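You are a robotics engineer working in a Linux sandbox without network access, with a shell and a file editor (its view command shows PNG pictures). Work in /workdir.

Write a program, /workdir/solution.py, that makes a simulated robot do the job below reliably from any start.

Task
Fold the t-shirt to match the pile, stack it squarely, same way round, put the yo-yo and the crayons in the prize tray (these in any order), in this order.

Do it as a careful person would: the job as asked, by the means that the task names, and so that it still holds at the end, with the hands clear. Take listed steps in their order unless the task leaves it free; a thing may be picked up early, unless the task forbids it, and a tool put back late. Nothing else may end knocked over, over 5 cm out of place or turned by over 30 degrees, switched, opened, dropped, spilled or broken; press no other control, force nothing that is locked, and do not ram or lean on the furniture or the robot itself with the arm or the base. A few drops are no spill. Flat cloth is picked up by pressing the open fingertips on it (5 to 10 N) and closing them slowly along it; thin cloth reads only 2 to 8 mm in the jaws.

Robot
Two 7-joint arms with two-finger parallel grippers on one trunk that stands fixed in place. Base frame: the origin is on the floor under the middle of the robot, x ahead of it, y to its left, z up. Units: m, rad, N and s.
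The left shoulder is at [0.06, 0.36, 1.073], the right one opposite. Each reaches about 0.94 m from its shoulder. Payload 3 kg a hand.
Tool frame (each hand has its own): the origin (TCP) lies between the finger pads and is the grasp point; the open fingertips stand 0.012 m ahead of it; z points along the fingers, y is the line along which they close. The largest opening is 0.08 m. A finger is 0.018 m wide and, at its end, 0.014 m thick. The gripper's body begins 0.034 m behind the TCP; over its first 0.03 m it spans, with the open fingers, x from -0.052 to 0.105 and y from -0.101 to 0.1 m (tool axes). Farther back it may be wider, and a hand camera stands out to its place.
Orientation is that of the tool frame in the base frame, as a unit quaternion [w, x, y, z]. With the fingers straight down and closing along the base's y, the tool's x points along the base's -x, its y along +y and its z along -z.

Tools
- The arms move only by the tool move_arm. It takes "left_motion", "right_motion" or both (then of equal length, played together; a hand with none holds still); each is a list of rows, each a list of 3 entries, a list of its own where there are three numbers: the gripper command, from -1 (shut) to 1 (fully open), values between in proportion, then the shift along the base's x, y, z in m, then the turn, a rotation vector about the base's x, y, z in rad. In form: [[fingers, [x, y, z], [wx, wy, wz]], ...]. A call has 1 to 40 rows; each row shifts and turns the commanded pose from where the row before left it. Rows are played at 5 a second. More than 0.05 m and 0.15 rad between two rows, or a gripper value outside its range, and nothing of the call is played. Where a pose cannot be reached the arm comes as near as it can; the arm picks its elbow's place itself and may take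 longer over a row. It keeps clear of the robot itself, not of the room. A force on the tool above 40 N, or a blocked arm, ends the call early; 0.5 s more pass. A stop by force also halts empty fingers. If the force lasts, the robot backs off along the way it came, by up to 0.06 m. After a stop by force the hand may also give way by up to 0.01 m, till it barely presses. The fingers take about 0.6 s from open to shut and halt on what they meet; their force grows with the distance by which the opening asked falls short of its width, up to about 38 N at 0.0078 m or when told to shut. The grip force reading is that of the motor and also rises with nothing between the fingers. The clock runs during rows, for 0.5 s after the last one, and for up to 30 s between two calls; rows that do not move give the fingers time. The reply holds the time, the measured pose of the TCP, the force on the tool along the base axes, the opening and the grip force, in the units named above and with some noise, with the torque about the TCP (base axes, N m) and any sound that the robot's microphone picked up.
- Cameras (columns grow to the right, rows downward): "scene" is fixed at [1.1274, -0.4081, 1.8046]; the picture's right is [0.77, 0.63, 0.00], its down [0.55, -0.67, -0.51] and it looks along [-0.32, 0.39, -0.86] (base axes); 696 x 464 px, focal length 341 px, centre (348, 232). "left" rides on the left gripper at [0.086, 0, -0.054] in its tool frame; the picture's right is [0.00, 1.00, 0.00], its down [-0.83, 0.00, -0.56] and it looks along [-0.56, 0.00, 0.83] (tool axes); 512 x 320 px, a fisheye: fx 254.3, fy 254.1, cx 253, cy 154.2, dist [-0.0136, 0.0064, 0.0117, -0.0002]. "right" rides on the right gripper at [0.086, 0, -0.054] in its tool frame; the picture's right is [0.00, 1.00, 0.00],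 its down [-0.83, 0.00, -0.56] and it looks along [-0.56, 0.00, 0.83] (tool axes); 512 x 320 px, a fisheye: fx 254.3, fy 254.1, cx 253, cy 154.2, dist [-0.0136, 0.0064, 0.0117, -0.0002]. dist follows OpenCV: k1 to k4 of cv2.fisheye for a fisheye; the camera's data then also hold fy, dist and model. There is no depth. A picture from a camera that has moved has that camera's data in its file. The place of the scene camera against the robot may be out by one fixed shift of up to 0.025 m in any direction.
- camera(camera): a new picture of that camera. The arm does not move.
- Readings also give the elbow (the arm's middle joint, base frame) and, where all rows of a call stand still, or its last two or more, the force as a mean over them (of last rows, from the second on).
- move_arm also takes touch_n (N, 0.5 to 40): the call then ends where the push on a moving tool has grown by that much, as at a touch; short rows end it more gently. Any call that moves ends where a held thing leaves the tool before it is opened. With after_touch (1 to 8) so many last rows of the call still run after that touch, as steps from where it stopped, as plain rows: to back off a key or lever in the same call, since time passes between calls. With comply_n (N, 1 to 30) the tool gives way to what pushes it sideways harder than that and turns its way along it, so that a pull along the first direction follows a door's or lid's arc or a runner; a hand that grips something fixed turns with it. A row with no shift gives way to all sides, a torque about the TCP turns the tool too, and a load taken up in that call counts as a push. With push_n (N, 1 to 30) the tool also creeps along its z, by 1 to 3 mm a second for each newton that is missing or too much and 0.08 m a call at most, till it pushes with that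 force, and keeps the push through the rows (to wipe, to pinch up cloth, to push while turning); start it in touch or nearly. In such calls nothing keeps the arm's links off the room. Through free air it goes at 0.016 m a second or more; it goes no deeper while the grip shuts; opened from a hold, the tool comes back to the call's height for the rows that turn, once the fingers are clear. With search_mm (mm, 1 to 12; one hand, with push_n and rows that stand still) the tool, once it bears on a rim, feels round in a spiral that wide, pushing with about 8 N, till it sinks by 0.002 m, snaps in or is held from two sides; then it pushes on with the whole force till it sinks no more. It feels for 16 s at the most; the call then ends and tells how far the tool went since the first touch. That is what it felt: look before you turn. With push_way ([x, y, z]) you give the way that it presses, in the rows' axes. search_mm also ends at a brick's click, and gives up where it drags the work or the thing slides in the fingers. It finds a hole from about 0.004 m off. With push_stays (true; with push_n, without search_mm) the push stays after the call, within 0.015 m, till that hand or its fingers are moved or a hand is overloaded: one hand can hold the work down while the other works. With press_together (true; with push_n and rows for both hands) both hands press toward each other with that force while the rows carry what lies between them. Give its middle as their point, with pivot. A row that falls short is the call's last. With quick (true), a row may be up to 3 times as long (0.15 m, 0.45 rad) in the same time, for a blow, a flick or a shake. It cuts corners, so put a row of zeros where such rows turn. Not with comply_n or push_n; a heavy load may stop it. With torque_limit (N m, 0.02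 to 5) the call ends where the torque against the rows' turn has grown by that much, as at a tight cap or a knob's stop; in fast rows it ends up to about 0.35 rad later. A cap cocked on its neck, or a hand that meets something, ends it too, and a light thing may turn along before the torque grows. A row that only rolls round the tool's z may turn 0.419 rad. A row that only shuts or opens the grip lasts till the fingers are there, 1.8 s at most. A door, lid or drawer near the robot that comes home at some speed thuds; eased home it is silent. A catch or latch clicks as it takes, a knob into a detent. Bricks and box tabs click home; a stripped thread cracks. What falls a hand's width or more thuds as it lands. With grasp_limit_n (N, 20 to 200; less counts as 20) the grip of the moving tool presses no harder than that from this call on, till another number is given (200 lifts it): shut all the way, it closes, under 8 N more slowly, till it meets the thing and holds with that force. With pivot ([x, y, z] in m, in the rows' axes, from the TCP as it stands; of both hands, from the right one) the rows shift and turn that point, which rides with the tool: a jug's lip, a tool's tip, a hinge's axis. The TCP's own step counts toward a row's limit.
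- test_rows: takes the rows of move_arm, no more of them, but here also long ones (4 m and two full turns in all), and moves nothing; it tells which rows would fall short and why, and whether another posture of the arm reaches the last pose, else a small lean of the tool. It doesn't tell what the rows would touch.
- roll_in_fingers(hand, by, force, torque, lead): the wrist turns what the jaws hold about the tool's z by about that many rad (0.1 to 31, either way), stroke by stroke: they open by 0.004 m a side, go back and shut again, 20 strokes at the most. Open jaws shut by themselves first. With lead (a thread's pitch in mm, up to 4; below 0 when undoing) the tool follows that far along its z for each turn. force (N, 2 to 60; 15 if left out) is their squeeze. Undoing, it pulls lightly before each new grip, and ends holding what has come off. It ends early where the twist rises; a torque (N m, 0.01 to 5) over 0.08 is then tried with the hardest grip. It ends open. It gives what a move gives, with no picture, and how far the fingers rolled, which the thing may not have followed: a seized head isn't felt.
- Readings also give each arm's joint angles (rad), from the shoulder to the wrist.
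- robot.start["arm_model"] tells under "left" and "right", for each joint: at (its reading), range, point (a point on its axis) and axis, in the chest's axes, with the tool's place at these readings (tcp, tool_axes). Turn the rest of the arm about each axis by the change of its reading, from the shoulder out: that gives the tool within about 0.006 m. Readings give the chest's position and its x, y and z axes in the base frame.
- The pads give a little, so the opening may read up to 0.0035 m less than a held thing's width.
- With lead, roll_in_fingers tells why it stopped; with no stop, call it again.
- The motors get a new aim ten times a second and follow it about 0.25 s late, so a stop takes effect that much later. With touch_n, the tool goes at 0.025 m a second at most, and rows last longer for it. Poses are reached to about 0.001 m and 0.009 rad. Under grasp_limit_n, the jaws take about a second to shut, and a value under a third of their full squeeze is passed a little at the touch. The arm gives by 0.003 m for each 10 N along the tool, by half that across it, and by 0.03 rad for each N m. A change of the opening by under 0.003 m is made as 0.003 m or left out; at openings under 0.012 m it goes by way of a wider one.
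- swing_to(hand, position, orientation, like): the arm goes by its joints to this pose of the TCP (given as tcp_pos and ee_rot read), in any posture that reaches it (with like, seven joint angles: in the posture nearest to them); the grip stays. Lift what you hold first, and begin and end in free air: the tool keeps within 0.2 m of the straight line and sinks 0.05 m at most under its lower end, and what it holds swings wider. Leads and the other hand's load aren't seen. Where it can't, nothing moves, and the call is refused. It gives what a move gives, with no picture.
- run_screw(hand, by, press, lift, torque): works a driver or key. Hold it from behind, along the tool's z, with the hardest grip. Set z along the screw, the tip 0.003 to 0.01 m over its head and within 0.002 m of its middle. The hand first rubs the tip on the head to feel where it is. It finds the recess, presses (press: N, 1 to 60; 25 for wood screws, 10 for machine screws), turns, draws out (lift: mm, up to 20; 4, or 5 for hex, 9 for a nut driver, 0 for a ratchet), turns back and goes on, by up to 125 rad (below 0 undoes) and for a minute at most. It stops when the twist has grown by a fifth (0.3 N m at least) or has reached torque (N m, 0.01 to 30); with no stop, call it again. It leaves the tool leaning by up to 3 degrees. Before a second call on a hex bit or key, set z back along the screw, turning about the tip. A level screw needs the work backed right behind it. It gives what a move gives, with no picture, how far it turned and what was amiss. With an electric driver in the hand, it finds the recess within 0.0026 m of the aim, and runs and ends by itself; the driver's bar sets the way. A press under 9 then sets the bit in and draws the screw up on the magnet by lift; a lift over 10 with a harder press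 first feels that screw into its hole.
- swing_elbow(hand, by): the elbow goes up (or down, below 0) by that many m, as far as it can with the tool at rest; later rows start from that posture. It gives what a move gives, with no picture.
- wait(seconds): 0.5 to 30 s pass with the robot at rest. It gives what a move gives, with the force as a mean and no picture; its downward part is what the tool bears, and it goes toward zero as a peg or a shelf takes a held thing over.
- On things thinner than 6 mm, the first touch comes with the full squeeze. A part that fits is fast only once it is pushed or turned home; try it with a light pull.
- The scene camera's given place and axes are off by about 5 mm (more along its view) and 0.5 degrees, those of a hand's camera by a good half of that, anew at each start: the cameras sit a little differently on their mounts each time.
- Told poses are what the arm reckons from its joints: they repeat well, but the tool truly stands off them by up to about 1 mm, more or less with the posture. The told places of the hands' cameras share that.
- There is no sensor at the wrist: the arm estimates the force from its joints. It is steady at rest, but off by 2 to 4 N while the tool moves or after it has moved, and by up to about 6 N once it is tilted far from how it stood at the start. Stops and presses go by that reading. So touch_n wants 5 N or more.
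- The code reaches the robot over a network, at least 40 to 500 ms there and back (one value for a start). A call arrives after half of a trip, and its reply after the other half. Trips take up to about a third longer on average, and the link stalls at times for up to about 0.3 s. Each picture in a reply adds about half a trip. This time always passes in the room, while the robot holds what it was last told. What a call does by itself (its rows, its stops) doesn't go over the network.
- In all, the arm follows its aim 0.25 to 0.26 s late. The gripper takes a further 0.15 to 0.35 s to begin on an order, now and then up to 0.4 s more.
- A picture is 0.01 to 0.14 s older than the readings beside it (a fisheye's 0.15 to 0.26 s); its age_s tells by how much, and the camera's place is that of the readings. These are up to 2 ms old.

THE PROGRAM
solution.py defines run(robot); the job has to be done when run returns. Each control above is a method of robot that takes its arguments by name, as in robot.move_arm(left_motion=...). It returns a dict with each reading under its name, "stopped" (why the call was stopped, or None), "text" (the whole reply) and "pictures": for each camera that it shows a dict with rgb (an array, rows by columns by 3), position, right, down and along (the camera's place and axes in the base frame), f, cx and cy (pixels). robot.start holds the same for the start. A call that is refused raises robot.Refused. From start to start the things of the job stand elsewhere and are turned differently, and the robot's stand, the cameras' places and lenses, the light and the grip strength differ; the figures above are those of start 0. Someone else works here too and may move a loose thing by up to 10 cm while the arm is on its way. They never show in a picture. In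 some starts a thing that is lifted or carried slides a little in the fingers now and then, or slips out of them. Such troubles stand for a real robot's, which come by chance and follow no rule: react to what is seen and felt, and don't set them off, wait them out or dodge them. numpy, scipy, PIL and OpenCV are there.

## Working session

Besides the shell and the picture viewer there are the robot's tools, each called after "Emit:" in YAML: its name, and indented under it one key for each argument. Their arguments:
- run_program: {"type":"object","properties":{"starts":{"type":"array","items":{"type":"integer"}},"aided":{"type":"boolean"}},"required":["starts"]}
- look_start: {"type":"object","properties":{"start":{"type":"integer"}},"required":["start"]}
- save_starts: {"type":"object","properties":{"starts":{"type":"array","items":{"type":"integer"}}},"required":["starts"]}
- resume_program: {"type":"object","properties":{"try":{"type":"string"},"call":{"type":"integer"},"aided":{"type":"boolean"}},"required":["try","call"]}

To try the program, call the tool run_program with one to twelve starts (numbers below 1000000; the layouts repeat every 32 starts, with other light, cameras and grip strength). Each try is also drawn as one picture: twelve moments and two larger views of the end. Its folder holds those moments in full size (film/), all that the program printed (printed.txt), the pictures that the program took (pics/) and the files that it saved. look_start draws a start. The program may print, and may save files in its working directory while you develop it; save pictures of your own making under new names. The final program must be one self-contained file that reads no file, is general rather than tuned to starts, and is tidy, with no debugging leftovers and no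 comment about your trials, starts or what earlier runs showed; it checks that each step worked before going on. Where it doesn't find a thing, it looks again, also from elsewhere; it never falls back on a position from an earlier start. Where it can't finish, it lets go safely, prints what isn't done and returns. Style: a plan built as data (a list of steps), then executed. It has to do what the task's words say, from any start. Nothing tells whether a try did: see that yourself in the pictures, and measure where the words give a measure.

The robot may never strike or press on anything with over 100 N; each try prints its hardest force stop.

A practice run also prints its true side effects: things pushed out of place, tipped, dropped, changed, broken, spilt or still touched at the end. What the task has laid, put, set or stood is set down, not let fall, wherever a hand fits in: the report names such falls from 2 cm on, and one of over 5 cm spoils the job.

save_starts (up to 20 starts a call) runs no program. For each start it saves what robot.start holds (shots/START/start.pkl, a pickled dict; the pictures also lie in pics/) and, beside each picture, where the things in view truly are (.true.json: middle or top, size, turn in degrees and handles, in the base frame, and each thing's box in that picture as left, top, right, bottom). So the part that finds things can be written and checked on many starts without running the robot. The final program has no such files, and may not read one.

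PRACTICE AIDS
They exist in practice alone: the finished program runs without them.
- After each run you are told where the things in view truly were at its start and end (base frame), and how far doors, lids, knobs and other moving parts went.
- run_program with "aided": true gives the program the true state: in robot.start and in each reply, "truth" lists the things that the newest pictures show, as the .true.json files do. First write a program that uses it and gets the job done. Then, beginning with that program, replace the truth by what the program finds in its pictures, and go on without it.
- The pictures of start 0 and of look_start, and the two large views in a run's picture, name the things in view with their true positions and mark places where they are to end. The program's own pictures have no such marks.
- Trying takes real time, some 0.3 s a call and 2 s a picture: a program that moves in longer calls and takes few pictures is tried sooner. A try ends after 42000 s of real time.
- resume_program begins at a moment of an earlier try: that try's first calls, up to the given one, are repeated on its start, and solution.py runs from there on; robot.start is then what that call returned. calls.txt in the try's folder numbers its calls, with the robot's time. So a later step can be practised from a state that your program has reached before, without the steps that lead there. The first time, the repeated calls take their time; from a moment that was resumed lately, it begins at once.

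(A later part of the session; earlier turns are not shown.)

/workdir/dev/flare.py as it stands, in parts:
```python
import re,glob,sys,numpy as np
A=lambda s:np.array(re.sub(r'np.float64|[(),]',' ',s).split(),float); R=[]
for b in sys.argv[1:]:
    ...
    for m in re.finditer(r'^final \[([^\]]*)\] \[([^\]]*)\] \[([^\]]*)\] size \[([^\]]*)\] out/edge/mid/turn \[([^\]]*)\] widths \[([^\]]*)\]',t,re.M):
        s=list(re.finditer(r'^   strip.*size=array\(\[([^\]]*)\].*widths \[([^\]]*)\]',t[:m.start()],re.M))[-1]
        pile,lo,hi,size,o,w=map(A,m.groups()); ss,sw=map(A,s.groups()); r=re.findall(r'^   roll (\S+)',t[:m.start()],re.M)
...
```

View /workdir/tmp/m.png

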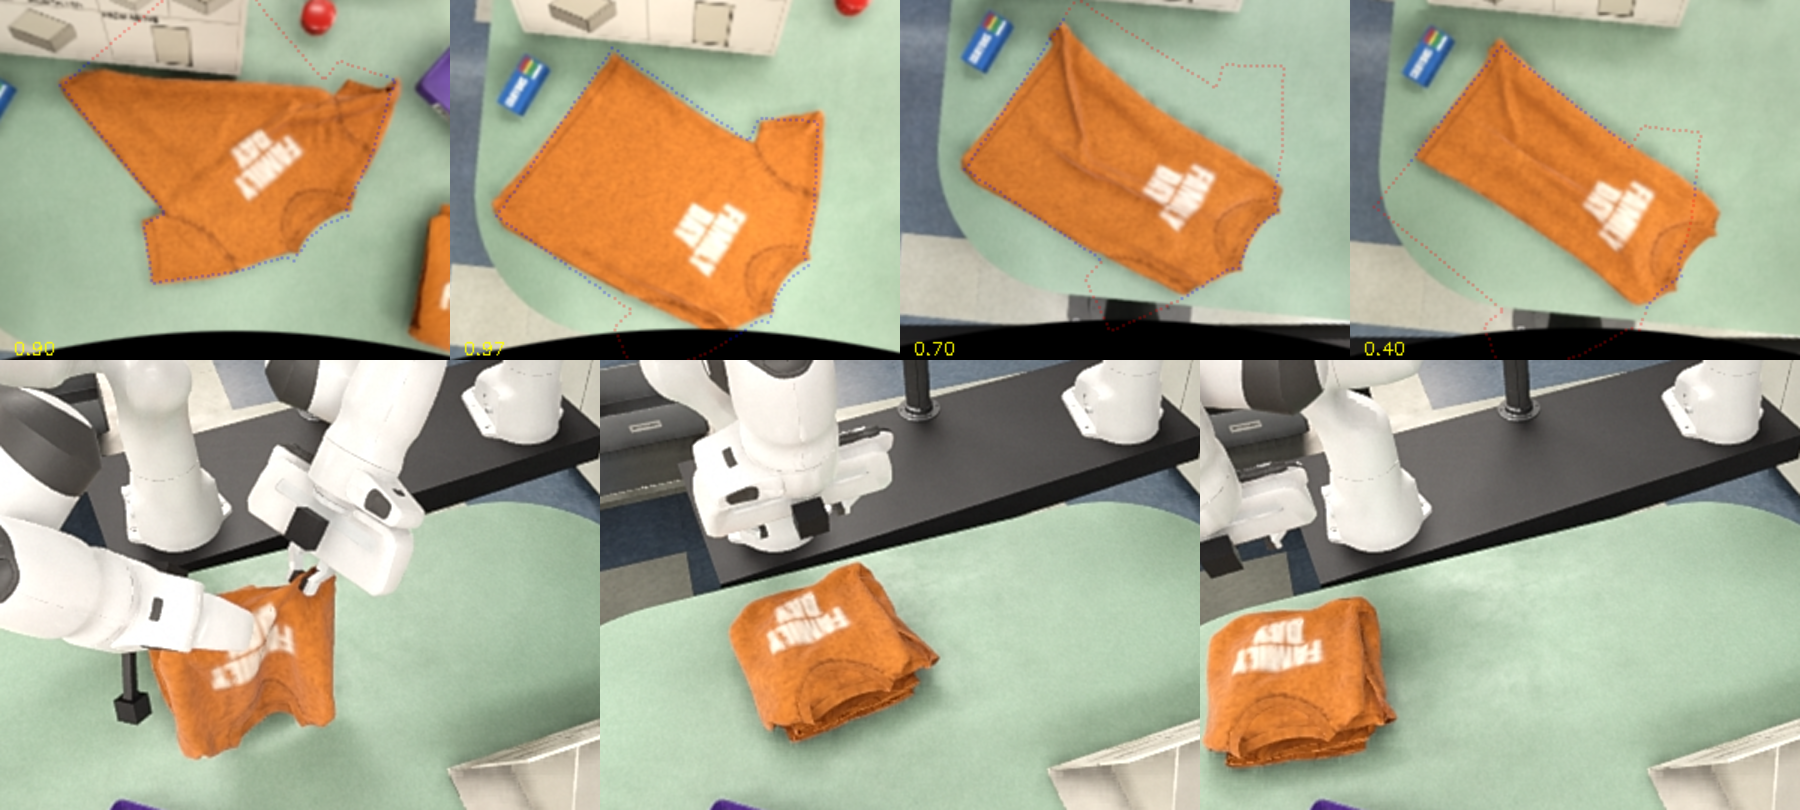

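```bash
cd /workdir && grep -h "  strip" runs/042_*/log.txt | sed 's/.*size=array//; s/angle.*widths//; s/np.float64//g' | cut -c1-150; grep -v " test \|travel \|untwist\|found tray" runs/042_start243/log.txt | sed -n '/put the cray/,$p' | sed 's/ q\[[^]]*\]//; s/np.float64//g; s/array//g' | cut -c1-210 | head -90
```

```text
([0.487, 0.22 ]),  [(0.211), (0.2), (0.198), (0.205), (0.219)] print [0.262 0.009] 0.097 0.108
([0.488, 0.215]),  [(0.214), (0.203), (0.2), (0.2), (0.198)] print [ 0.262 -0.   ] 0.097 0.107
([0.483, 0.239]),  [(0.232), (0.212), (0.203), (0.207), (0.215)] print [ 0.259 -0.   ] 0.098 0.117
([0.486, 0.216]),  [(0.215), (0.205), (0.197), (0.202), (0.213)] print [ 0.261 -0.   ] 0.093 0.108
([0.481, 0.209]),  [(0.206), (0.192), (0.185), (0.182), (0.181)] print [ 0.259 -0.013] 0.086 0.104
([0.481, 0.206]),  [(0.194), (0.192), (0.192), (0.199), (0.204)] print [ 0.258 -0.003] 0.094 0.103
([0.493, 0.223]),  [(0.217), (0.206), (0.201), (0.206), (0.22)] print [ 0.264 -0.001] 0.096 0.11
([0.488, 0.213]),  [(0.208), (0.201), (0.197), (0.198), (0.207)] print [0.262 0.   ] 0.094 0.105
([0.494, 0.216]),  [(0.214), (0.203), (0.2), (0.202), (0.204)] print [0.265 0.002] 0.098 0.107
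([0.484, 0.212]),  [(0.21), (0.204), (0.196), (0.197), (0.209)] print [0.26  0.009] 0.093 0.106
STEP put the crayons in the tray
132 p034_right
134 p035_left
   found crayons Box(centre=([0.694, 0.216]), size=([0.095, 0.045]), angle=(1.9416876478543161))
plan ((0.9702494764986479), 'left', ([ 0.694,  0.216,  0.765, -1.2  ,  0.145, -0.373]), ([ 0.66 , -0.22 ,  0.765, -1.087,  0.186, -0.354]))
carry crayons left [ 0.694  0.216  0.765 -1.2    0.145 -0.373] [ 0.66  -0.22   0.765 -1.087  0.186 -0.354]
136 carry      t=334.0 r=1650 l [ 0.695  0.216  0.765 -1.199  0.144 -0.371] F[-0.1, 0.8, 1.1] w79.9  
137 p036_left
   between 201 0
138 carry      t=337.4 r=1654 l [ 0.694  0.216  0.765 -1.199  0.144 -0.371] F[0.0, 0.7, 1.1] w39.6  
139 carry      t=343.7 r=1661 l [ 0.659 -0.219  0.807 -1.092  0.186 -0.353] F[0.3, 0.1, 0.8] w26.3 stopped in row 27 (left hand): the held thing left the tool; the comma 
trouble the crayons is not in the jaws
140 touch_down t=348.2 r=1664 l [ 0.659 -0.219  0.782 -1.092  0.184 -0.352] F[1.6, 1.5, 2.4] w0.0 stopped in row 19 (left hand): the force on the tool changed by as muc 
141 let_go     t=349.4 r=1665 l [ 0.659 -0.219  0.782 -1.092  0.184 -0.352] F[2.1, 1.5, 2.1] w20.2  
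142 let_go     t=350.6 r=1666 l [ 0.659 -0.219  0.832 -1.092  0.184 -0.352] F[0.5, 0.4, 0.1] w20.2  
STEP put the crayons in the tray
144 p037_right
146 p038_left
148 p039_left
   found crayons Box(centre=([ 0.64 , -0.181]), size=([0.078, 0.047]), angle=(2.0344439174356084))
150 p040_right
   found crayons Box(centre=([ 0.642, -0.197]), size=([0.095, 0.042]), angle=(2.0344439174356084))
plan ((0.03299527337005473), 'right', ([ 0.642, -0.197,  0.765,  2.034,  0.   , -0.   ]), ([ 0.775, -0.455,  0.769,  2.256,  0.   , -0.   ]))
carry crayons right [ 0.642 -0.197  0.765  2.034  0.    -0.   ] [ 0.775 -0.455  0.769  2.256  0.    -0.   ]
152 carry      t=377.2 r=1688 r [ 0.643 -0.197  0.764  2.036 -0.008 -0.002] F[1.2, -0.5, 0.1] w79.9  
153 p041_right
   between 173 18
154 carry      t=380.4 r=1691 r [ 0.643 -0.197  0.764  2.036 -0.008 -0.002] F[1.2, -0.6, -0.1] w39.6  
155 carry      t=384.3 r=1696 r [ 0.775 -0.456  0.81   2.25   0.004  0.   ] F[0.2, 0.7, -2.3] w39.6  
156 set_down   t=388.5 r=1701 r [ 0.775 -0.455  0.769  2.259  0.006 -0.001] F[0.8, -0.8, -0.9] w39.6  
157 carry      t=389.7 r=1702 r [ 0.775 -0.455  0.769  2.259 -0.     0.004] F[0.9, -0.5, -0.2] w49.7  
158 carry      t=391.1 r=1703 r [ 0.775 -0.456  0.832  2.259  0.001  0.002] F[-0.1, -1.7, -1.4] w49.7  
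160 p042_right
162 p043_right
   found crayons Box(centre=([ 0.772, -0.456]), size=([0.098, 0.042]), angle=(2.2612428104769324))
STEP put the yo-yo in the tray
164 p044_right
166 p045_left
   found yo-yo Box(centre=([0.56, 0.36]), size=([0.05, 0.05]), angle=(1.5707963267948966))
plan ((0.06857820420839955), 'right', ([0.555, 0.352, 0.765, 4.189, 0.35 , 0.606]), ([ 0.737, -0.534,  0.769, -1.944,  0.255,  0.652]))
carry yo-yo right [0.555 0.352 0.765 4.189 0.35  0.606] [ 0.737 -0.534  0.769 -1.944  0.255  0.652]
168 carry      t=416.8 r=1724 r [0.555 0.351 0.764 4.19  0.346 0.608] F[0.0, 0.2, 1.3] w79.6  
169 p046_right
   between 187 0
170 carry      t=419.3 r=1726 r [0.555 0.352 0.764 4.19  0.346 0.608] F[0.4, 0.4, 0.3] w52.6  
171 carry      t=428.2 r=1737 r [ 0.646 -0.099  0.811  0.991 -0.375 -0.571] F[-0.6, -1.0, -1.1] w52.6  
172 carry      t=435.8 r=1746 r [ 0.738 -0.534  0.814 -1.951  0.259  0.651] F[1.9, 2.1, 0.8] w52.6  
173 set_down   t=440.2 r=1751 r [ 0.738 -0.534  0.777 -1.94   0.251  0.652] F[0.2, 1.0, 0.1] w52.6 stopped in row 19 (right hand): the force on the tool changed by as mu 
174 set_down   t=441.8 r=1753 r [ 0.734 -0.524  0.811 -1.94   0.251  0.652] F[0.6, 0.9, -0.5] w52.6  
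175 set_down   t=445.8 r=1771 r [ 0.734 -0.524  0.777 -1.947  0.257  0.657] F[1.3, 0.9, 0.4] w52.6 stopped in row 17 (right hand): the force on the tool changed by as mu 
176 set_down   t=447.4 r=1782 r [ 0.746 -0.531  0.811 -1.945  0.263  0.651] F[0.9, -0.6, -0.9] w52.6  
177 set_down   t=451.3 r=1786 r [ 0.746 -0.531  0.777 -1.944  0.257  0.645] F[0.4, 0.8, 1.1] w52.6 stopped in row 17 (right hand): the force on the tool changed by as mu 
178 carry      t=460.3 r=1796 r [ 0.635 -0.062  0.807  1.25  -0.212 -0.651] F[-0.9, -1.7, -1.4] w52.6  
179 carry      t=467.9 r=1803 r [0.553 0.351 0.804 4.19  0.351 0.608] F[1.3, 0.1, 0.6] w52.6  
trouble something is in the way of the yo-yo
180 touch_down t=473.3 r=1808 r [0.553 0.352 0.773 4.188 0.353 0.609] F[0.9, 0.6, 1.3] w52.6 stopped in row 24 (right hand): the force on the tool changed by as mu 
181 let_go     t=474.5 r=1809 r [0.553 0.352 0.773 4.188 0.353 0.609] F[0.8, 0.4, 1.0] w72.4  
182 let_go     t=475.7 r=1810 r [0.552 0.352 0.822 4.188 0.351 0.61 ] F[0.9, 0.0, -0.1] w72.4  
STEP put the yo-yo in the tray
184 p047_right
187 p048_left
   found yo-yo Box(centre=([0.558, 0.359]), size=([0.05 , 0.047]), angle=(3.141592653589793))
plan ((0.05758300578725209), 'right', ([0.553, 0.351, 0.765, 4.189, 0.35 , 0.606]), ([ 0.737, -0.534,  0.769, -1.944,  0.255,  0.652]))
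carry yo-yo right [0.553 0.351 0.765 4.189 0.35  0.606] [ 0.737 -0.534  0.769 -1.944  0.255  0.652]
189 carry      t=503.7 r=1829 r [0.553 0.349 0.764 4.187 0.348 0.606] F[0.3, -0.3, 1.8] w79.9  
190 p049_right
   between 188 0
191 carry      t=506.2 r=1832 r [0.554 0.35  0.764 4.187 0.348 0.606] F[0.1, -0.5, 0.8] w52.6  
192 carry      t=509.8 r=1836 r [0.581 0.217 0.809 3.265 0.686 0.083] F[1.4, -0.6, 0.3] w43.6 stopped in row 14 (right hand): the held thing left the tool; the comm 
trouble a move ended early (stopped in row 14 (right hand): the held thing left the tool; the commanded pose is now the measured one)
193 touch_down t=515.5 r=1840 r [0.581 0.218 0.773 3.265 0.684 0.083] F[0.7, -0.6, 1.4] w0.0 stopped in row 26 (right hand): the force on the tool changed by as mu 
194 let_go     t=516.7 r=1841 r [0.581 0.218 0.774 3.265 0.684 0.083] F[0.6, -0.5, 1.3] w20.2  
195 let_go     t=517.9 r=1841 r [0.581 0.218 0.823 3.267 0.683 0.082] F[0.4, 0.8, -0.8] w20.2  
STEP put the yo-yo in the tray
198 p050_right
200 p051_left
   found yo-yo Box(centre=([0.561, 0.268]), size=([0.05 , 0.047]), angle=(1.5707963267948966))
202 p052_left
   found yo-yo Box(centre=([0.561, 0.268]), size=([0.05 , 0.047]), angle=(1.5707963267948966))
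plan ((0.00867176245291104), 'right', ([0.561, 0.268, 0.765, 1.571, 0.   , 0.2  ]), ([ 0.74 , -0.515,  0.769,  0.457,  0.179,  0.088]))
carry yo-yo right [0.561 0.268 0.765 1.571 0.    0.2  ] [ 0.74  -0.515  0.769  0.457  0.179  0.088]
204 carry      t=544.6 r=1862 r [ 0.563  0.267  0.766  1.571 -0.001  0.2  ] F[0.9, -0.5, 0.3] w79.9  
205 p053_right
   between 196 0
206 carry      t=547.2 r=1865 r [ 0.563  0.267  0.766  1.571 -0.001  0.2  ] F[1.0, -0.5, 0.2] w53.3  
207 carry      t=555.9 r=1874 r [ 0.741 -0.514  0.81   0.458  0.179  0.089] F[0.1, 0.4, -0.7] w53.3  
208 set_down   t=560.1 r=1878 r [ 0.74  -0.515  0.77   0.46   0.181  0.09 ] F[-0.2, -0.7, 1.5] w53.3  
209 carry      t=561.3 r=1879 r [ 0.739 -0.515  0.769  0.46   0.181  0.09 ] F[0.3, -1.2, -0.4] w63.4  
210 carry      t=562.7 r=1880 r [ 0.739 -0.515  0.832  0.46   0.179  0.087] F[0.1, 0.3, -0.9] w63.4  
212 p054_right
```

```bash
cd /workdir && grep -v " test \|travel \|untwist\|found tray\| p0" runs/042_start0/log.txt | sed -n '/bring the tray/,$p' | sed 's/ q\[[^]]*\]//; s/np.float64//g; s/array//g' | cut -c1-190 | grep -v "^plan\|between" | head -84
```

```text
STEP bring the tray within reach
draw_tray_in [ 0.931 -0.307  0.77   2.566  0.519  0.031] 0.07366953800568865 [(-0.0), (-0.0)]
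151 draw_tray_ t=452.1 r=1837 r [ 0.901 -0.288  0.769  2.571  0.52   0.033] F[-0.1, 3.4, 1.1] w35.0  
152 draw_tray_ t=454.1 r=1838 r [ 0.901 -0.288  0.812  2.571  0.52   0.033] F[-1.0, 3.9, -0.7] w35.0  
STEP slide the pile back
push right [ 0.667 -0.096  0.756  1.756  0.092 -0.491] [ 0.71  -0.285  0.756  1.465 -0.053 -0.497]
155 push_pile  t=467.6 r=1897 r [ 0.675 -0.17   0.757  1.718  0.075 -0.492] F[-1.2, 3.6, 0.7] w79.9  
156 push_pile  t=473.7 r=1960 r [ 0.711 -0.283  0.756  1.467 -0.054 -0.492] F[-2.8, 3.1, 0.3] w79.9  
157 push_pile  t=476.1 r=1972 r [ 0.715 -0.252  0.837  1.466 -0.056 -0.49 ] F[-0.4, 3.1, 0.5] w79.9  
final [-0.007 -0.006] 0.01023562044159726 size [0.244 0.228]
STEP put the crayons in the tray
   found crayons Box(centre=([0.943, 0.377]), size=([0.095, 0.054]), angle=(1.7126933613236286))
draw_nearer crayons left [ 0.929  0.386  0.774 -3.122  0.7    0.014] [-0.108 -0.019  0.   ]
166 draw_neare t=504.4 r=1994 l [ 0.93   0.387  0.776 -3.125  0.696  0.012] F[1.6, 0.2, 1.6] w14.9 stopped in row 16 (left hand): the force on the tool changed by as muc 
167 draw_neare t=508.2 r=1998 l [ 0.823  0.37   0.776 -3.125  0.7    0.012] F[2.8, 1.5, 4.6] w14.9  
168 draw_neare t=509.8 r=1999 l [ 0.822  0.369  0.815 -3.125  0.696  0.014] F[0.5, 0.7, 0.8] w14.9  
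   found crayons Box(centre=([0.835, 0.362]), size=([0.095, 0.047]), angle=(1.7196862897139586))
carry crayons left [ 0.835  0.362  0.758 -1.422 -0.     0.   ] [ 0.66  -0.12   0.758 -1.463 -0.     0.   ]
175 carry      t=535.4 r=2018 l [ 0.834  0.362  0.757 -1.424 -0.003 -0.   ] F[1.0, -0.3, 2.0] w79.5  
177 carry      t=539.1 r=2021 l [ 0.834  0.362  0.758 -1.424  0.     0.   ] F[0.9, -0.4, 2.0] w39.6  
178 carry      t=543.5 r=2026 l [ 0.754  0.139  0.8   -1.446  0.     0.   ] F[1.4, 0.3, 0.1] w17.5 stopped in row 14 (left hand): the held thing left the tool; the comma 
trouble a move ended early (stopped in row 14 (left hand): the held thing left the tool; the commanded pose is now the measured one)
179 let_go     t=545.1 r=2027 l [ 0.754  0.139  0.8   -1.446  0.    -0.003] F[1.6, 0.3, 0.1] w37.6  
180 let_go     t=546.7 r=2028 l [ 0.753  0.139  0.85  -1.446  0.    -0.003] F[0.6, -0.4, 0.8] w37.6  
STEP put the crayons in the tray
   found crayons Box(centre=([0.766, 0.179]), size=([0.102, 0.043]), angle=(1.7063240453920543))
   found crayons Box(centre=([0.766, 0.179]), size=([0.095, 0.044]), angle=(1.7033478630053498))
carry crayons left [ 0.766  0.179  0.758 -1.438 -0.     0.   ] [ 0.66  -0.12   0.758 -1.463 -0.     0.   ]
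188 carry      t=570.5 r=2046 l [ 0.765  0.179  0.758 -1.442  0.003  0.003] F[-0.6, -1.3, 2.1] w79.9  
190 carry      t=574.4 r=2050 l [ 0.765  0.179  0.758 -1.442  0.003  0.003] F[-0.6, -1.4, 2.0] w39.6  
191 carry      t=578.9 r=2055 l [ 0.661 -0.12   0.8   -1.465  0.001  0.004] F[0.4, -0.1, 1.9] w39.6  
192 set_down   t=583.5 r=2060 l [ 0.66  -0.12   0.758 -1.465  0.001  0.004] F[-1.1, 0.2, 3.3] w39.6  
193 carry      t=585.0 r=2061 l [ 0.661 -0.12   0.757 -1.463 -0.006 -0.   ] F[-0.8, -0.2, -0.6] w49.5  
194 carry      t=587.0 r=2062 l [ 0.661 -0.12   0.821 -1.463 -0.007 -0.002] F[1.9, -0.1, 1.2] w49.5  
   found crayons Box(centre=([ 0.658, -0.121]), size=([0.093, 0.042]), angle=(1.6814535496306175))
carry crayons right [ 0.656 -0.101  0.758  1.681  0.05  -0.447] [ 0.9   -0.337  0.762  3.235  0.448  0.042]
200 carry      t=607.7 r=2076 r [ 0.657 -0.101  0.759  1.681  0.05  -0.446] F[-1.3, 2.9, 0.8] w79.9  
202 carry      t=611.4 r=2079 r [ 0.656 -0.101  0.759  1.681  0.05  -0.446] F[-1.2, 2.7, 0.6] w39.6  
203 carry      t=618.1 r=2088 r [ 0.899 -0.337  0.804  3.232  0.452  0.047] F[-0.9, 1.4, 0.5] w39.6  
204 set_down   t=622.7 r=2092 r [ 0.9   -0.337  0.763  3.234  0.449  0.033] F[-0.4, 2.4, 2.5] w39.6  
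205 carry      t=624.1 r=2094 r [ 0.899 -0.337  0.763  3.236  0.448  0.035] F[-0.3, 2.8, 3.9] w49.5  
206 carry      t=625.8 r=2095 r [ 0.899 -0.337  0.824  3.234  0.447  0.033] F[0.5, 2.4, 0.6] w49.5  
   found crayons Box(centre=([ 0.914, -0.341]), size=([0.097, 0.043]), angle=(0.07677189349485254))
STEP put the yo-yo in the tray
   found yo-yo Box(centre=([0.818, 0.459]), size=([0.053, 0.051]), angle=(0.7853981633974483))
carry yo-yo left [ 0.818  0.459  0.758 -0.785 -0.     0.   ] [ 0.66  -0.12   0.758 -0.713 -0.     0.   ]
216 carry      t=652.8 r=2115 l [ 0.818  0.459  0.758 -0.786  0.001 -0.003] F[-1.5, -1.1, 2.2] w79.5  
218 carry      t=656.0 r=2118 l [ 0.818  0.459  0.758 -0.792 -0.001 -0.002] F[-1.8, -0.6, 1.9] w53.5  
219 carry      t=658.8 r=2122 l [ 0.778  0.312  0.801 -0.766  0.007  0.001] F[1.5, 0.6, 1.7] w48.5 stopped in row 9 (left hand): the held thing left the tool; the comman 
trouble a move ended early (stopped in row 9 (left hand): the held thing left the tool; the commanded pose is now the measured one)
220 touch_down t=665.6 r=2126 l [ 0.778  0.311  0.754 -0.767  0.002 -0.001] F[-0.1, -1.3, 1.6] w0.0  
221 let_go     t=667.2 r=2127 l [ 0.778  0.311  0.754 -0.767  0.002 -0.001] F[-0.1, -1.2, 1.5] w20.1  
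222 let_go     t=668.7 r=2128 l [ 0.777  0.312  0.804 -0.767  0.002 -0.001] F[0.1, -0.7, 0.9] w20.1  
STEP put the yo-yo in the tray
   found yo-yo Box(centre=([0.811, 0.371]), size=([0.053, 0.047]), angle=(3.141592653589793))
   found yo-yo Box(centre=([0.811, 0.371]), size=([0.053, 0.047]), angle=(3.141592653589793))
carry yo-yo left [ 0.811  0.371  0.758 -0.785 -0.     0.   ] [ 0.66  -0.12   0.758 -0.713 -0.     0.   ]
230 carry      t=692.3 r=2146 l [ 0.812  0.371  0.758 -0.789 -0.001  0.007] F[0.0, 0.1, 1.4] w79.9  
232 carry      t=696.7 r=2150 l [ 0.813  0.37   0.758 -0.789  0.006 -0.002] F[-0.3, 0.7, 2.4] w53.1  
233 carry      t=698.9 r=2152 l [ 0.797  0.329  0.8   -0.778 -0.     0.004] F[-0.8, -0.3, 0.2] w42.9 stopped in row 5 (left hand): the held thing left the tool; the comman 
trouble a move ended early (stopped in row 5 (left hand): the held thing left the tool; the commanded pose is now the measured one)
234 touch_down t=705.7 r=2156 l [ 0.797  0.329  0.754 -0.778  0.002  0.004] F[0.5, -0.6, 1.2] w0.0  
235 let_go     t=707.3 r=2157 l [ 0.797  0.329  0.754 -0.778  0.002  0.004] F[0.5, -0.6, 1.2] w20.1  
236 let_go     t=709.0 r=2158 l [ 0.797  0.329  0.804 -0.778  0.002  0.004] F[1.0, -0.3, 1.5] w20.1  
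STEP put the yo-yo in the tray
   found yo-yo Box(centre=([0.816, 0.379]), size=([0.052, 0.048]), angle=(3.141592653589793))
carry yo-yo left [ 0.816  0.379  0.758 -0.785 -0.     0.   ] [ 0.66  -0.12   0.758 -0.713 -0.     0.   ]
242 carry      t=729.4 r=2173 l [ 0.817  0.379  0.758 -0.788 -0.006  0.   ] F[1.5, 0.2, 1.9] w79.9  
244 carry      t=732.7 r=2176 l [ 0.817  0.379  0.758 -0.788 -0.001  0.003] F[0.4, -0.9, 1.9] w53.5  
245 carry      t=739.4 r=2183 l [ 0.66  -0.12   0.8   -0.715 -0.001 -0.002] F[-0.1, 0.4, 1.6] w53.5  
246 set_down   t=744.0 r=2187 l [ 0.66  -0.12   0.758 -0.707  0.001 -0.003] F[-0.2, -1.0, 1.4] w53.5  
247 carry      t=745.6 r=2188 l [ 0.66  -0.121  0.757 -0.707 -0.005  0.004] F[1.0, 0.7, 1.4] w63.4  
248 carry      t=747.3 r=2189 l [ 0.66  -0.121  0.82  -0.709 -0.001  0.003] F[0.2, -0.4, 2.3] w63.4  
   found yo-yo Box(centre=([ 0.656, -0.122]), size=([0.05 , 0.047]), angle=(1.5707963267948966))
carry yo-yo right [ 0.661 -0.114  0.758  1.047 -0.35  -0.606] [ 0.922 -0.27   0.778  2.634  0.612 -0.34 ]
254 carry      t=767.2 r=2203 r [ 0.661 -0.114  0.759  1.047 -0.35  -0.603] F[0.3, 0.9, 1.2] w79.5  
256 carry      t=770.5 r=2206 r [ 0.661 -0.114  0.759  1.047 -0.35  -0.603] F[-0.2, 1.0, 1.2] w53.1  
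257 carry      t=777.2 r=2213 r [ 0.923 -0.27   0.82   2.634  0.614 -0.339] F[1.0, 3.4, 0.6] w53.1  
258 set_down   t=781.8 r=2217 r [ 0.921 -0.27   0.778  2.634  0.61  -0.339] F[0.2, 4.1, 1.0] w53.1  
259 carry      t=783.3 r=2218 r [ 0.921 -0.27   0.778  2.634  0.61  -0.339] F[0.0, 4.1, 1.7] w63.0  
260 carry      t=785.1 r=2219 r [ 0.921 -0.27   0.841  2.634  0.61  -0.339] F[-0.1, 5.5, -0.5] w63.0  
   found yo-yo Box(centre=([ 0.925, -0.277]), size=([0.06, 0.05]), angle=(0.0))
STEP see that both toys lie in the tray
   found crayons Box(centre=([ 0.912, -0.338]), size=([0.097, 0.044]), angle=(0.1243550004878402))
```

```bash
cd /workdir && wc -l src/*.py && cat src/e_work.py
```

```text
   111 src/a_head.py
   216 src/b_vision.py
   204 src/c_arms.py
   109 src/d_table.py
   241 src/e_work.py
   266 src/f_fold.py
   253 src/g_stack.py
   272 src/h_toys.py
    67 src/i_plan.py
  1739 total
# ---------------------------------------------------------------- looking and handling

PINCH_GAP, PINCH_HEIGHT, PINCH_FORCE = 0.035, FINGERTIP + 0.0011, 25
HELD_WIDTH = 0.0008
SWING_ROWS = 6
# A lift, per waypoint: its share of the way across and of the way up.
LIFT = np.array([[0, 0], [0.02, 0.25], [0.2, 0.65], [0.45, 0.9], [0.7, 1.0]])
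STRAIGHT_LIFT = np.array([[0, 0], [0, 0.5], [0, 0.95], [0.3, 1.0], [0.65, 1.0]])
# A lay keeps the hanging cloth slanting, so that its lower edge trails. Per waypoint: the way still to go and the
# height, each as a share of the hanging length plus a distance.
LAY = np.array([[1.0, 0.035, 1.0, 0.03], [0.74, 0.012, 0.87, 0.012], [0.37, 0.012, 0.58, 0.012],
                [0.09, 0.012, 0.24, 0.014], [0.0, 0.006, 0.0, 0.045], [0.0, 0.0, 0.0, 0.022]])


@dataclass
class Grip:
    """The line along which a hand's jaws close, its route from there as rows of [x, y, height, turn], and any lean on the way."""
    closing: np.ndarray
    route: np.ndarray
    leans: np.ndarray = 0


def fingertip_drop(tilt):
    """How far the lowest edge of the fingertips is below the tool's centre."""
    return FINGERTIP * np.cos(tilt) + 0.007 * abs(np.sin(tilt))


def descent(hanging, under_hand):
    """A lay's waypoints as (way to go, height), given the length of all that hangs and of the part under this hand."""
    heights = LAY[:, 2] * hanging + LAY[:, 3]
    to_go, marks = (LAY[:, ::2] * under_hand + LAY[:, 1::2])[::-1].T
    return np.c_[np.interp(heights, marks, to_go) + np.maximum(heights - marks[-1], 0), heights]


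def lay_routes(places, goals, descents, direction, turn=None, base=0.0, lift=LIFT):
    """Routes that lift the cloth till it hangs free and lay it out in the given direction, trailing behind the hands."""
    places, goals = np.array(places), np.array(goals)
    if turn is None:
        turn = wrap(bearing(goals[0] - goals[1]) - bearing(places[0] - places[1]))
    lays = np.array([[np.r_[goal - direction * back, base + up, turn] for back, up in waypoints]
                     for goal, waypoints in zip(goals, descents)])
    before, after, low = places.mean(0), lays[:, 0, :2].mean(0), PINCH_HEIGHT

    def lifted(place, top, across, up):
        offset = (1 - across) * (place - before) + across * turned(top[:2] - after, -turn)
        return np.r_[before + across * (after - before) + turned(offset, across * turn), low + up * (top[2] - low), across * turn]
    return [np.array([*(lifted(place, lay[0], *shares) for shares in lift), *lay]) for place, lay in zip(places, lays)]


class Worker:
    def __init__(self, robot):
        self.arms, self.table = Arms(robot), None
        self.home = self.berth = self.half_width = None
        self.first_corner = self.shirt = self.heading = self.strip = self.stacking = self.on_pile = None

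    # ---- looking

    def look(self, target, distance, hand=None):
        """A picture from above the target. Unless a hand is named, the nearer one looks and the other makes room."""
        target = at_height(target, self.table.z)
        goals = {}
        if hand is None:
            hand = 'left' if target[1] > 0 else 'right'
            goals[OTHER[hand]] = ASIDE[OTHER[hand]]
        goals[hand] = viewing_pose(hand, target, distance)
        self.arms.gap[hand] = WIDE_OPEN
        self.arms.travel(goals, self.table.z + 0.14)
        for raised in goals:
            self.arms.untwist(raised)
        return self.arms.picture(hand)

    def survey(self):
        self.arms.travel(LOOKOUT, 1.15)
        pictures = [self.arms.picture(hand) for hand in SIDE]
        z = height_where_views_agree(pictures, 'table', np.arange(0.55, 0.95, 0.005), GRID[::4, ::4])
        self.table = Table(pictures, z)
        extent = self.table.extent
        for ahead, aside in ((0.1, 0.22), (-0.15, 0.3), (0.25, 0.1)):
            for side in SIDE.values():
                pictures.append(self.look(extent.place(extent.size * [ahead, aside * side]), 0.6))
            self.table = Table(pictures, z)
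            missing = {'shirt', 'pile', *HEIGHT} - set(self.table.things)
            log('survey', z, self.table.things)  #dbg
            if not missing:
                return
        raise Trouble('not found: ' + ', '.join(sorted(missing)))

    def feel_height(self, place, guess):
        """Touches down with shut fingers and returns the height of what they met."""
        hand = max(SIDE, key=lambda h: reach_to_spare(h, place, UPRIGHT_REACH))
        above = pose_at(hand, at_height(place, guess + FINGERTIP + 0.03), bearing(place - SHOULDER[hand][:2]), level=True)
        self.arms.travel({**ASIDE, hand: above}, guess + 0.14)
        if not self.arms.touch_down(hand, 0.1):
            raise Trouble('felt nothing to touch')
        pose = self.arms.pose(hand)
        self.arms.move({hand: above})
        return pose[2] - fingertip_drop(length(pose[4:]))

    def feel_table(self):
        places = GRID[::8, ::8].reshape(-1, 2)
        spare = np.max([reach_to_spare(hand, places, UPRIGHT_REACH) for hand in SIDE], 0)
        room = np.minimum(self.table.room(places), self.table.things['shirt'].outside(places))
        z = self.feel_height(places[np.minimum(spare, room).argmax()], self.table.z)
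        rough, self.table = self.table, Table(self.table.pictures, z)
        self.table.things = {**rough.things, **self.table.things}
        log('table z', self.table.z)  #dbg

    def shirt_in(self, picture, expected=None):
        table = self.table
        view = picture.from_above(table.z + 0.004)
        eye = picture.position
        toward_eye = (eye[:2] - GRID) * table.pile_height / (eye[2] - table.z)
        pile = np.minimum(*(table.things['pile'].outside(places) for places in (GRID, GRID + toward_eye))) < 0.012
        region = (table.from_edge > -0.05) & ~pile
        found = things_in(view, 'cloth', region)
        if not found:
            return None
        shirt = Shirt(found[0], view, ~view['seen'] | ~region, expected)
        table.things['shirt'] = Box.around(shirt.outline)
        draw(self, picture, shirt)  #dbg
        return shirt

    def see_shirt(self, expected=None, height=0.6):
        target = self.table.things['shirt'].centre
        for distance in (height, 0.6, 0.6):
            shirt = self.shirt_in(self.look(target, distance), expected)
            off_centre = length(self.table.things['shirt'].centre - target)
            if shirt and (off_centre < 0.15 if shirt.true_edge.all() else off_centre < 0.03 and distance >= 0.6):
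                break
            target = self.table.things['shirt'].centre if shirt else self.table.extent.centre
        if not shirt:
            raise Trouble('the shirt is not in sight')
        return shirt

    # ---- handling cloth

    def postures(self, hand, grip):
        """Each way in which a hand could follow its route, as (cost, poses, room taken)."""
        free, closing = self.arms.gap[hand] > 0, grip.closing
        if not free:
            closing = way(self.arms.pose(hand)[3] + np.pi / 2)
        choices = [(abs(skew) * (1 if free else 0.3), yaw, tilt) for skew in angles_about(0, 1.5, 0.37) for tilt in (0, 0.4, -0.4, -0.7)
                   for yaw in yaws_for(hand, grip.route[0], turned(closing, skew)) if free or abs(yaw - self.arms.pose(hand)[3]) < 1.6]
        for cost, yaw, tilt in choices:
            leans = tilt * way(yaw + grip.route[:, 3]) + grip.leans
            path = np.array([pose_at(hand, [x, y, self.table.z + z], yaw + turn, leans[i], free and i == 0)
                             for i, (x, y, z, turn) in enumerate(grip.route)])
            twist, slope = np.abs(path[:, 3] - middle_yaw(hand, path)).max(), abs(tool_axes(path[-1])[2, 1])
            cost += 0.1 * twist + 20 * max(0, twist - YAW_PLAY) + 0.5 * length(path[0, 4:]) + 0.1 * abs(tilt) + slope
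            cost += 150 * overstretch(hand, path[:, :3], path[:, 4:]).max()
            DBG and log('     ', hand, round(yaw, 2), tilt, round(twist, 2), overstretch(hand, path[:, :3], path[:, 4:]).max(), [self.table.clash(pose, PINCH_GAP) for pose in path[[0, -1]]], cost)  #dbg
            path[0, 2] += fingertip_drop(length(path[0, 4:])) - FINGERTIP
            path[-1, 2] += max(0.026 * slope, 0.1 * slope - 0.02)
            cost += 100 * (free * self.table.clash(path[0], PINCH_GAP) + self.table.clash(path[-1], PINCH_GAP))
            yield cost, path, hand_balls(path)

    def plan_paths(self, options, most_cost=2.5):
        """The poses for the best of the options (each a grip for one hand or both) that the arms can carry out."""
        plans = []
        for grips in options:
            for picks in product(*([p for p in self.postures(hand, grip) if p[0] < most_cost] for hand, grip in grips.items())):
                costs, paths, balls = zip(*picks)
                paths, cost = dict(zip(grips, paths)), sum(costs)
                if len(picks) == 2:
                    crossed = (paths['right'] - paths['left'])[:, 1].max()
                    cost += 12 * crowding(*balls) + 20 * max(0, crossed - 0.07)
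                plans.append((cost, paths))
                plans[-1] += (costs,)  #dbg
        plans.sort(key=lambda plan: plan[0])
        log('   path cost', [(round(p[0], 2), *np.round(p[2], 2).tolist()) for p in plans[:1]]); plans = [p[:2] for p in plans]  #dbg
        for cost, paths in plans[:30]:
            if cost < 6 and self.arms.shortfall(paths) < 0.004:
                return paths
        raise OutOfReach('the cloth is out of reach')

    def pinch(self, paths, gap=PINCH_GAP, thickness=HELD_WIDTH, step=0.009):
        """The free hands press their open fingertips on the cloth where their paths begin, and shut them.

        A hand that catches less than the thickness tries again, with its path moved a step toward the middle."""
        arms = self.arms
        hands = [hand for hand in paths if arms.gap[hand]]
        idle = {hand: pose for hand, pose in ASIDE.items() if hand not in paths}
        arms.gap.update(dict.fromkeys(hands, gap))
        arms.travel({**idle, **{hand: shifted(hand, paths[hand][0], [0, 0, 0.05]) for hand in hands}}, self.table.z + 0.14)
        for retries in (2, 1, 0):
            arms.move({hand: paths[hand][0] for hand in hands}, speed=0.05, ease=2)
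            arms.jaws(hands, 0, grasp_limit_n=PINCH_FORCE)
            hands = [hand for hand in hands if arms.width(hand) < thickness]
            if not (hands and retries):
                break
            arms.jaws(hands, gap + 0.008)
            for hand in hands:
                middle = self.table.things['shirt'].centre if idle else paths[OTHER[hand]][:, :2]
                paths[hand][:, :3] += at_height(step * unit(middle - paths[hand][:, :2]), -0.0004)
            arms.move({hand: shifted(hand, paths[hand][0], [0, 0, 0.05]) for hand in hands}, speed=0.1)
        self.check_held(paths)

    def check_held(self, hands):
        for hand in hands:
            if self.arms.width(hand) < HELD_WIDTH:
                raise Trouble(f'the {hand} hand holds no cloth')

    def let_go(self, hands, stroke=(0, 0)):
        """Opens the jaws a little and strokes the pinched pleat over as they leave."""
        self.arms.jaws(hands, max(map(self.arms.width, hands)) + 0.02)
        poses = {hand: self.arms.pose(hand) for hand in hands}
        with suppress(Trouble):
            self.arms.move({hand: [shifted(hand, pose, at_height(stroke, up)) for up in (0.006, 0.05)]
                            for hand, pose in poses.items()}, speed=0.12)

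    def lift_and_lay(self, paths, taut=False, speed=0.22):
        arms, top = self.arms, len(LIFT)
        arms.move({hand: path[1:top + 1] for hand, path in paths.items()}, speed, SWING_ROWS)
        self.check_held(paths)
        if taut:
            stretch = self.pull_taut()
            paths = {hand: [shifted(hand, pose, stretch[hand]) for pose in path] for hand, path in paths.items()}
        snap(self)  #dbg
        arms.move({hand: path[top + 1:] for hand, path in paths.items()}, speed, SWING_ROWS - 1)
        self.check_held(paths)

    def pull_taut(self):
        """The hands draw apart till they feel the cloth between them. Returns the shifts that leave it just straight."""
        poses = {hand: self.arms.pose(hand) for hand in SIDE}
        outward = {hand: side * at_height(unit((poses['left'] - poses['right'])[:2]), 0) for hand, side in SIDE.items()}
        self.arms.move({hand: shifted(hand, poses[hand], 0.035 * outward[hand]) for hand in SIDE}, speed=0.012, touch_n=5)
        log('   taut', [round(length((self.arms.pose(h) - poses[h])[:3]), 4) for h in SIDE])  #dbg
        return {hand: (self.arms.pose(hand) - poses[hand])[:3] - 0.003 * outward[hand] for hand in SIDE}


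def snap(w):  #dbg
    p = w.arms.robot.camera(camera='scene')['pictures']['scene']; w.arms.calls += 1; w.arms.shots += 1; cv2.imwrite('s%03d.png' % w.arms.shots, p['rgb'][..., ::-1])  #dbg
def draw(w, picture, shirt=None, marks=(), z=0.004, centre=None, size=(300, 240), tag=''):  #dbg
    im = cv2.remap(np.ascontiguousarray(picture.rgb[..., ::-1]), *picture.pixels(at_height(GRID, w.table.z + z)), cv2.INTER_LINEAR)  #dbg
    px = lambda p: tuple(np.rint((p - ORIGIN) / CELL).astype(int)[::-1].tolist())  #dbg
    if shirt:  #dbg
        centre = w.table.things['shirt'].centre; tag += ' %.2f' % shirt.merit(shirt.neck, shirt.angle)  #dbg
        for p, g in list(zip(shirt.place(PATTERN), shirt.gaps))[::2]: cv2.circle(im, px(p), 0, (255, 0, 0) if g < 0.018 else (0, 0, 255), -1)  #dbg
    for p in marks: cv2.circle(im, px(p), 0, (255, 255, 255), -1)  #dbg
    im = cv2.getRectSubPix(im, size, tuple(map(float, px(centre))))[::-1, ::-1].copy()  #dbg
    cv2.putText(im, tag, (2, size[1] - 4), 0, 0.4, (0, 255, 255), 1); cv2.imwrite('o%03d.png' % w.arms.shots, im)  #dbg
```

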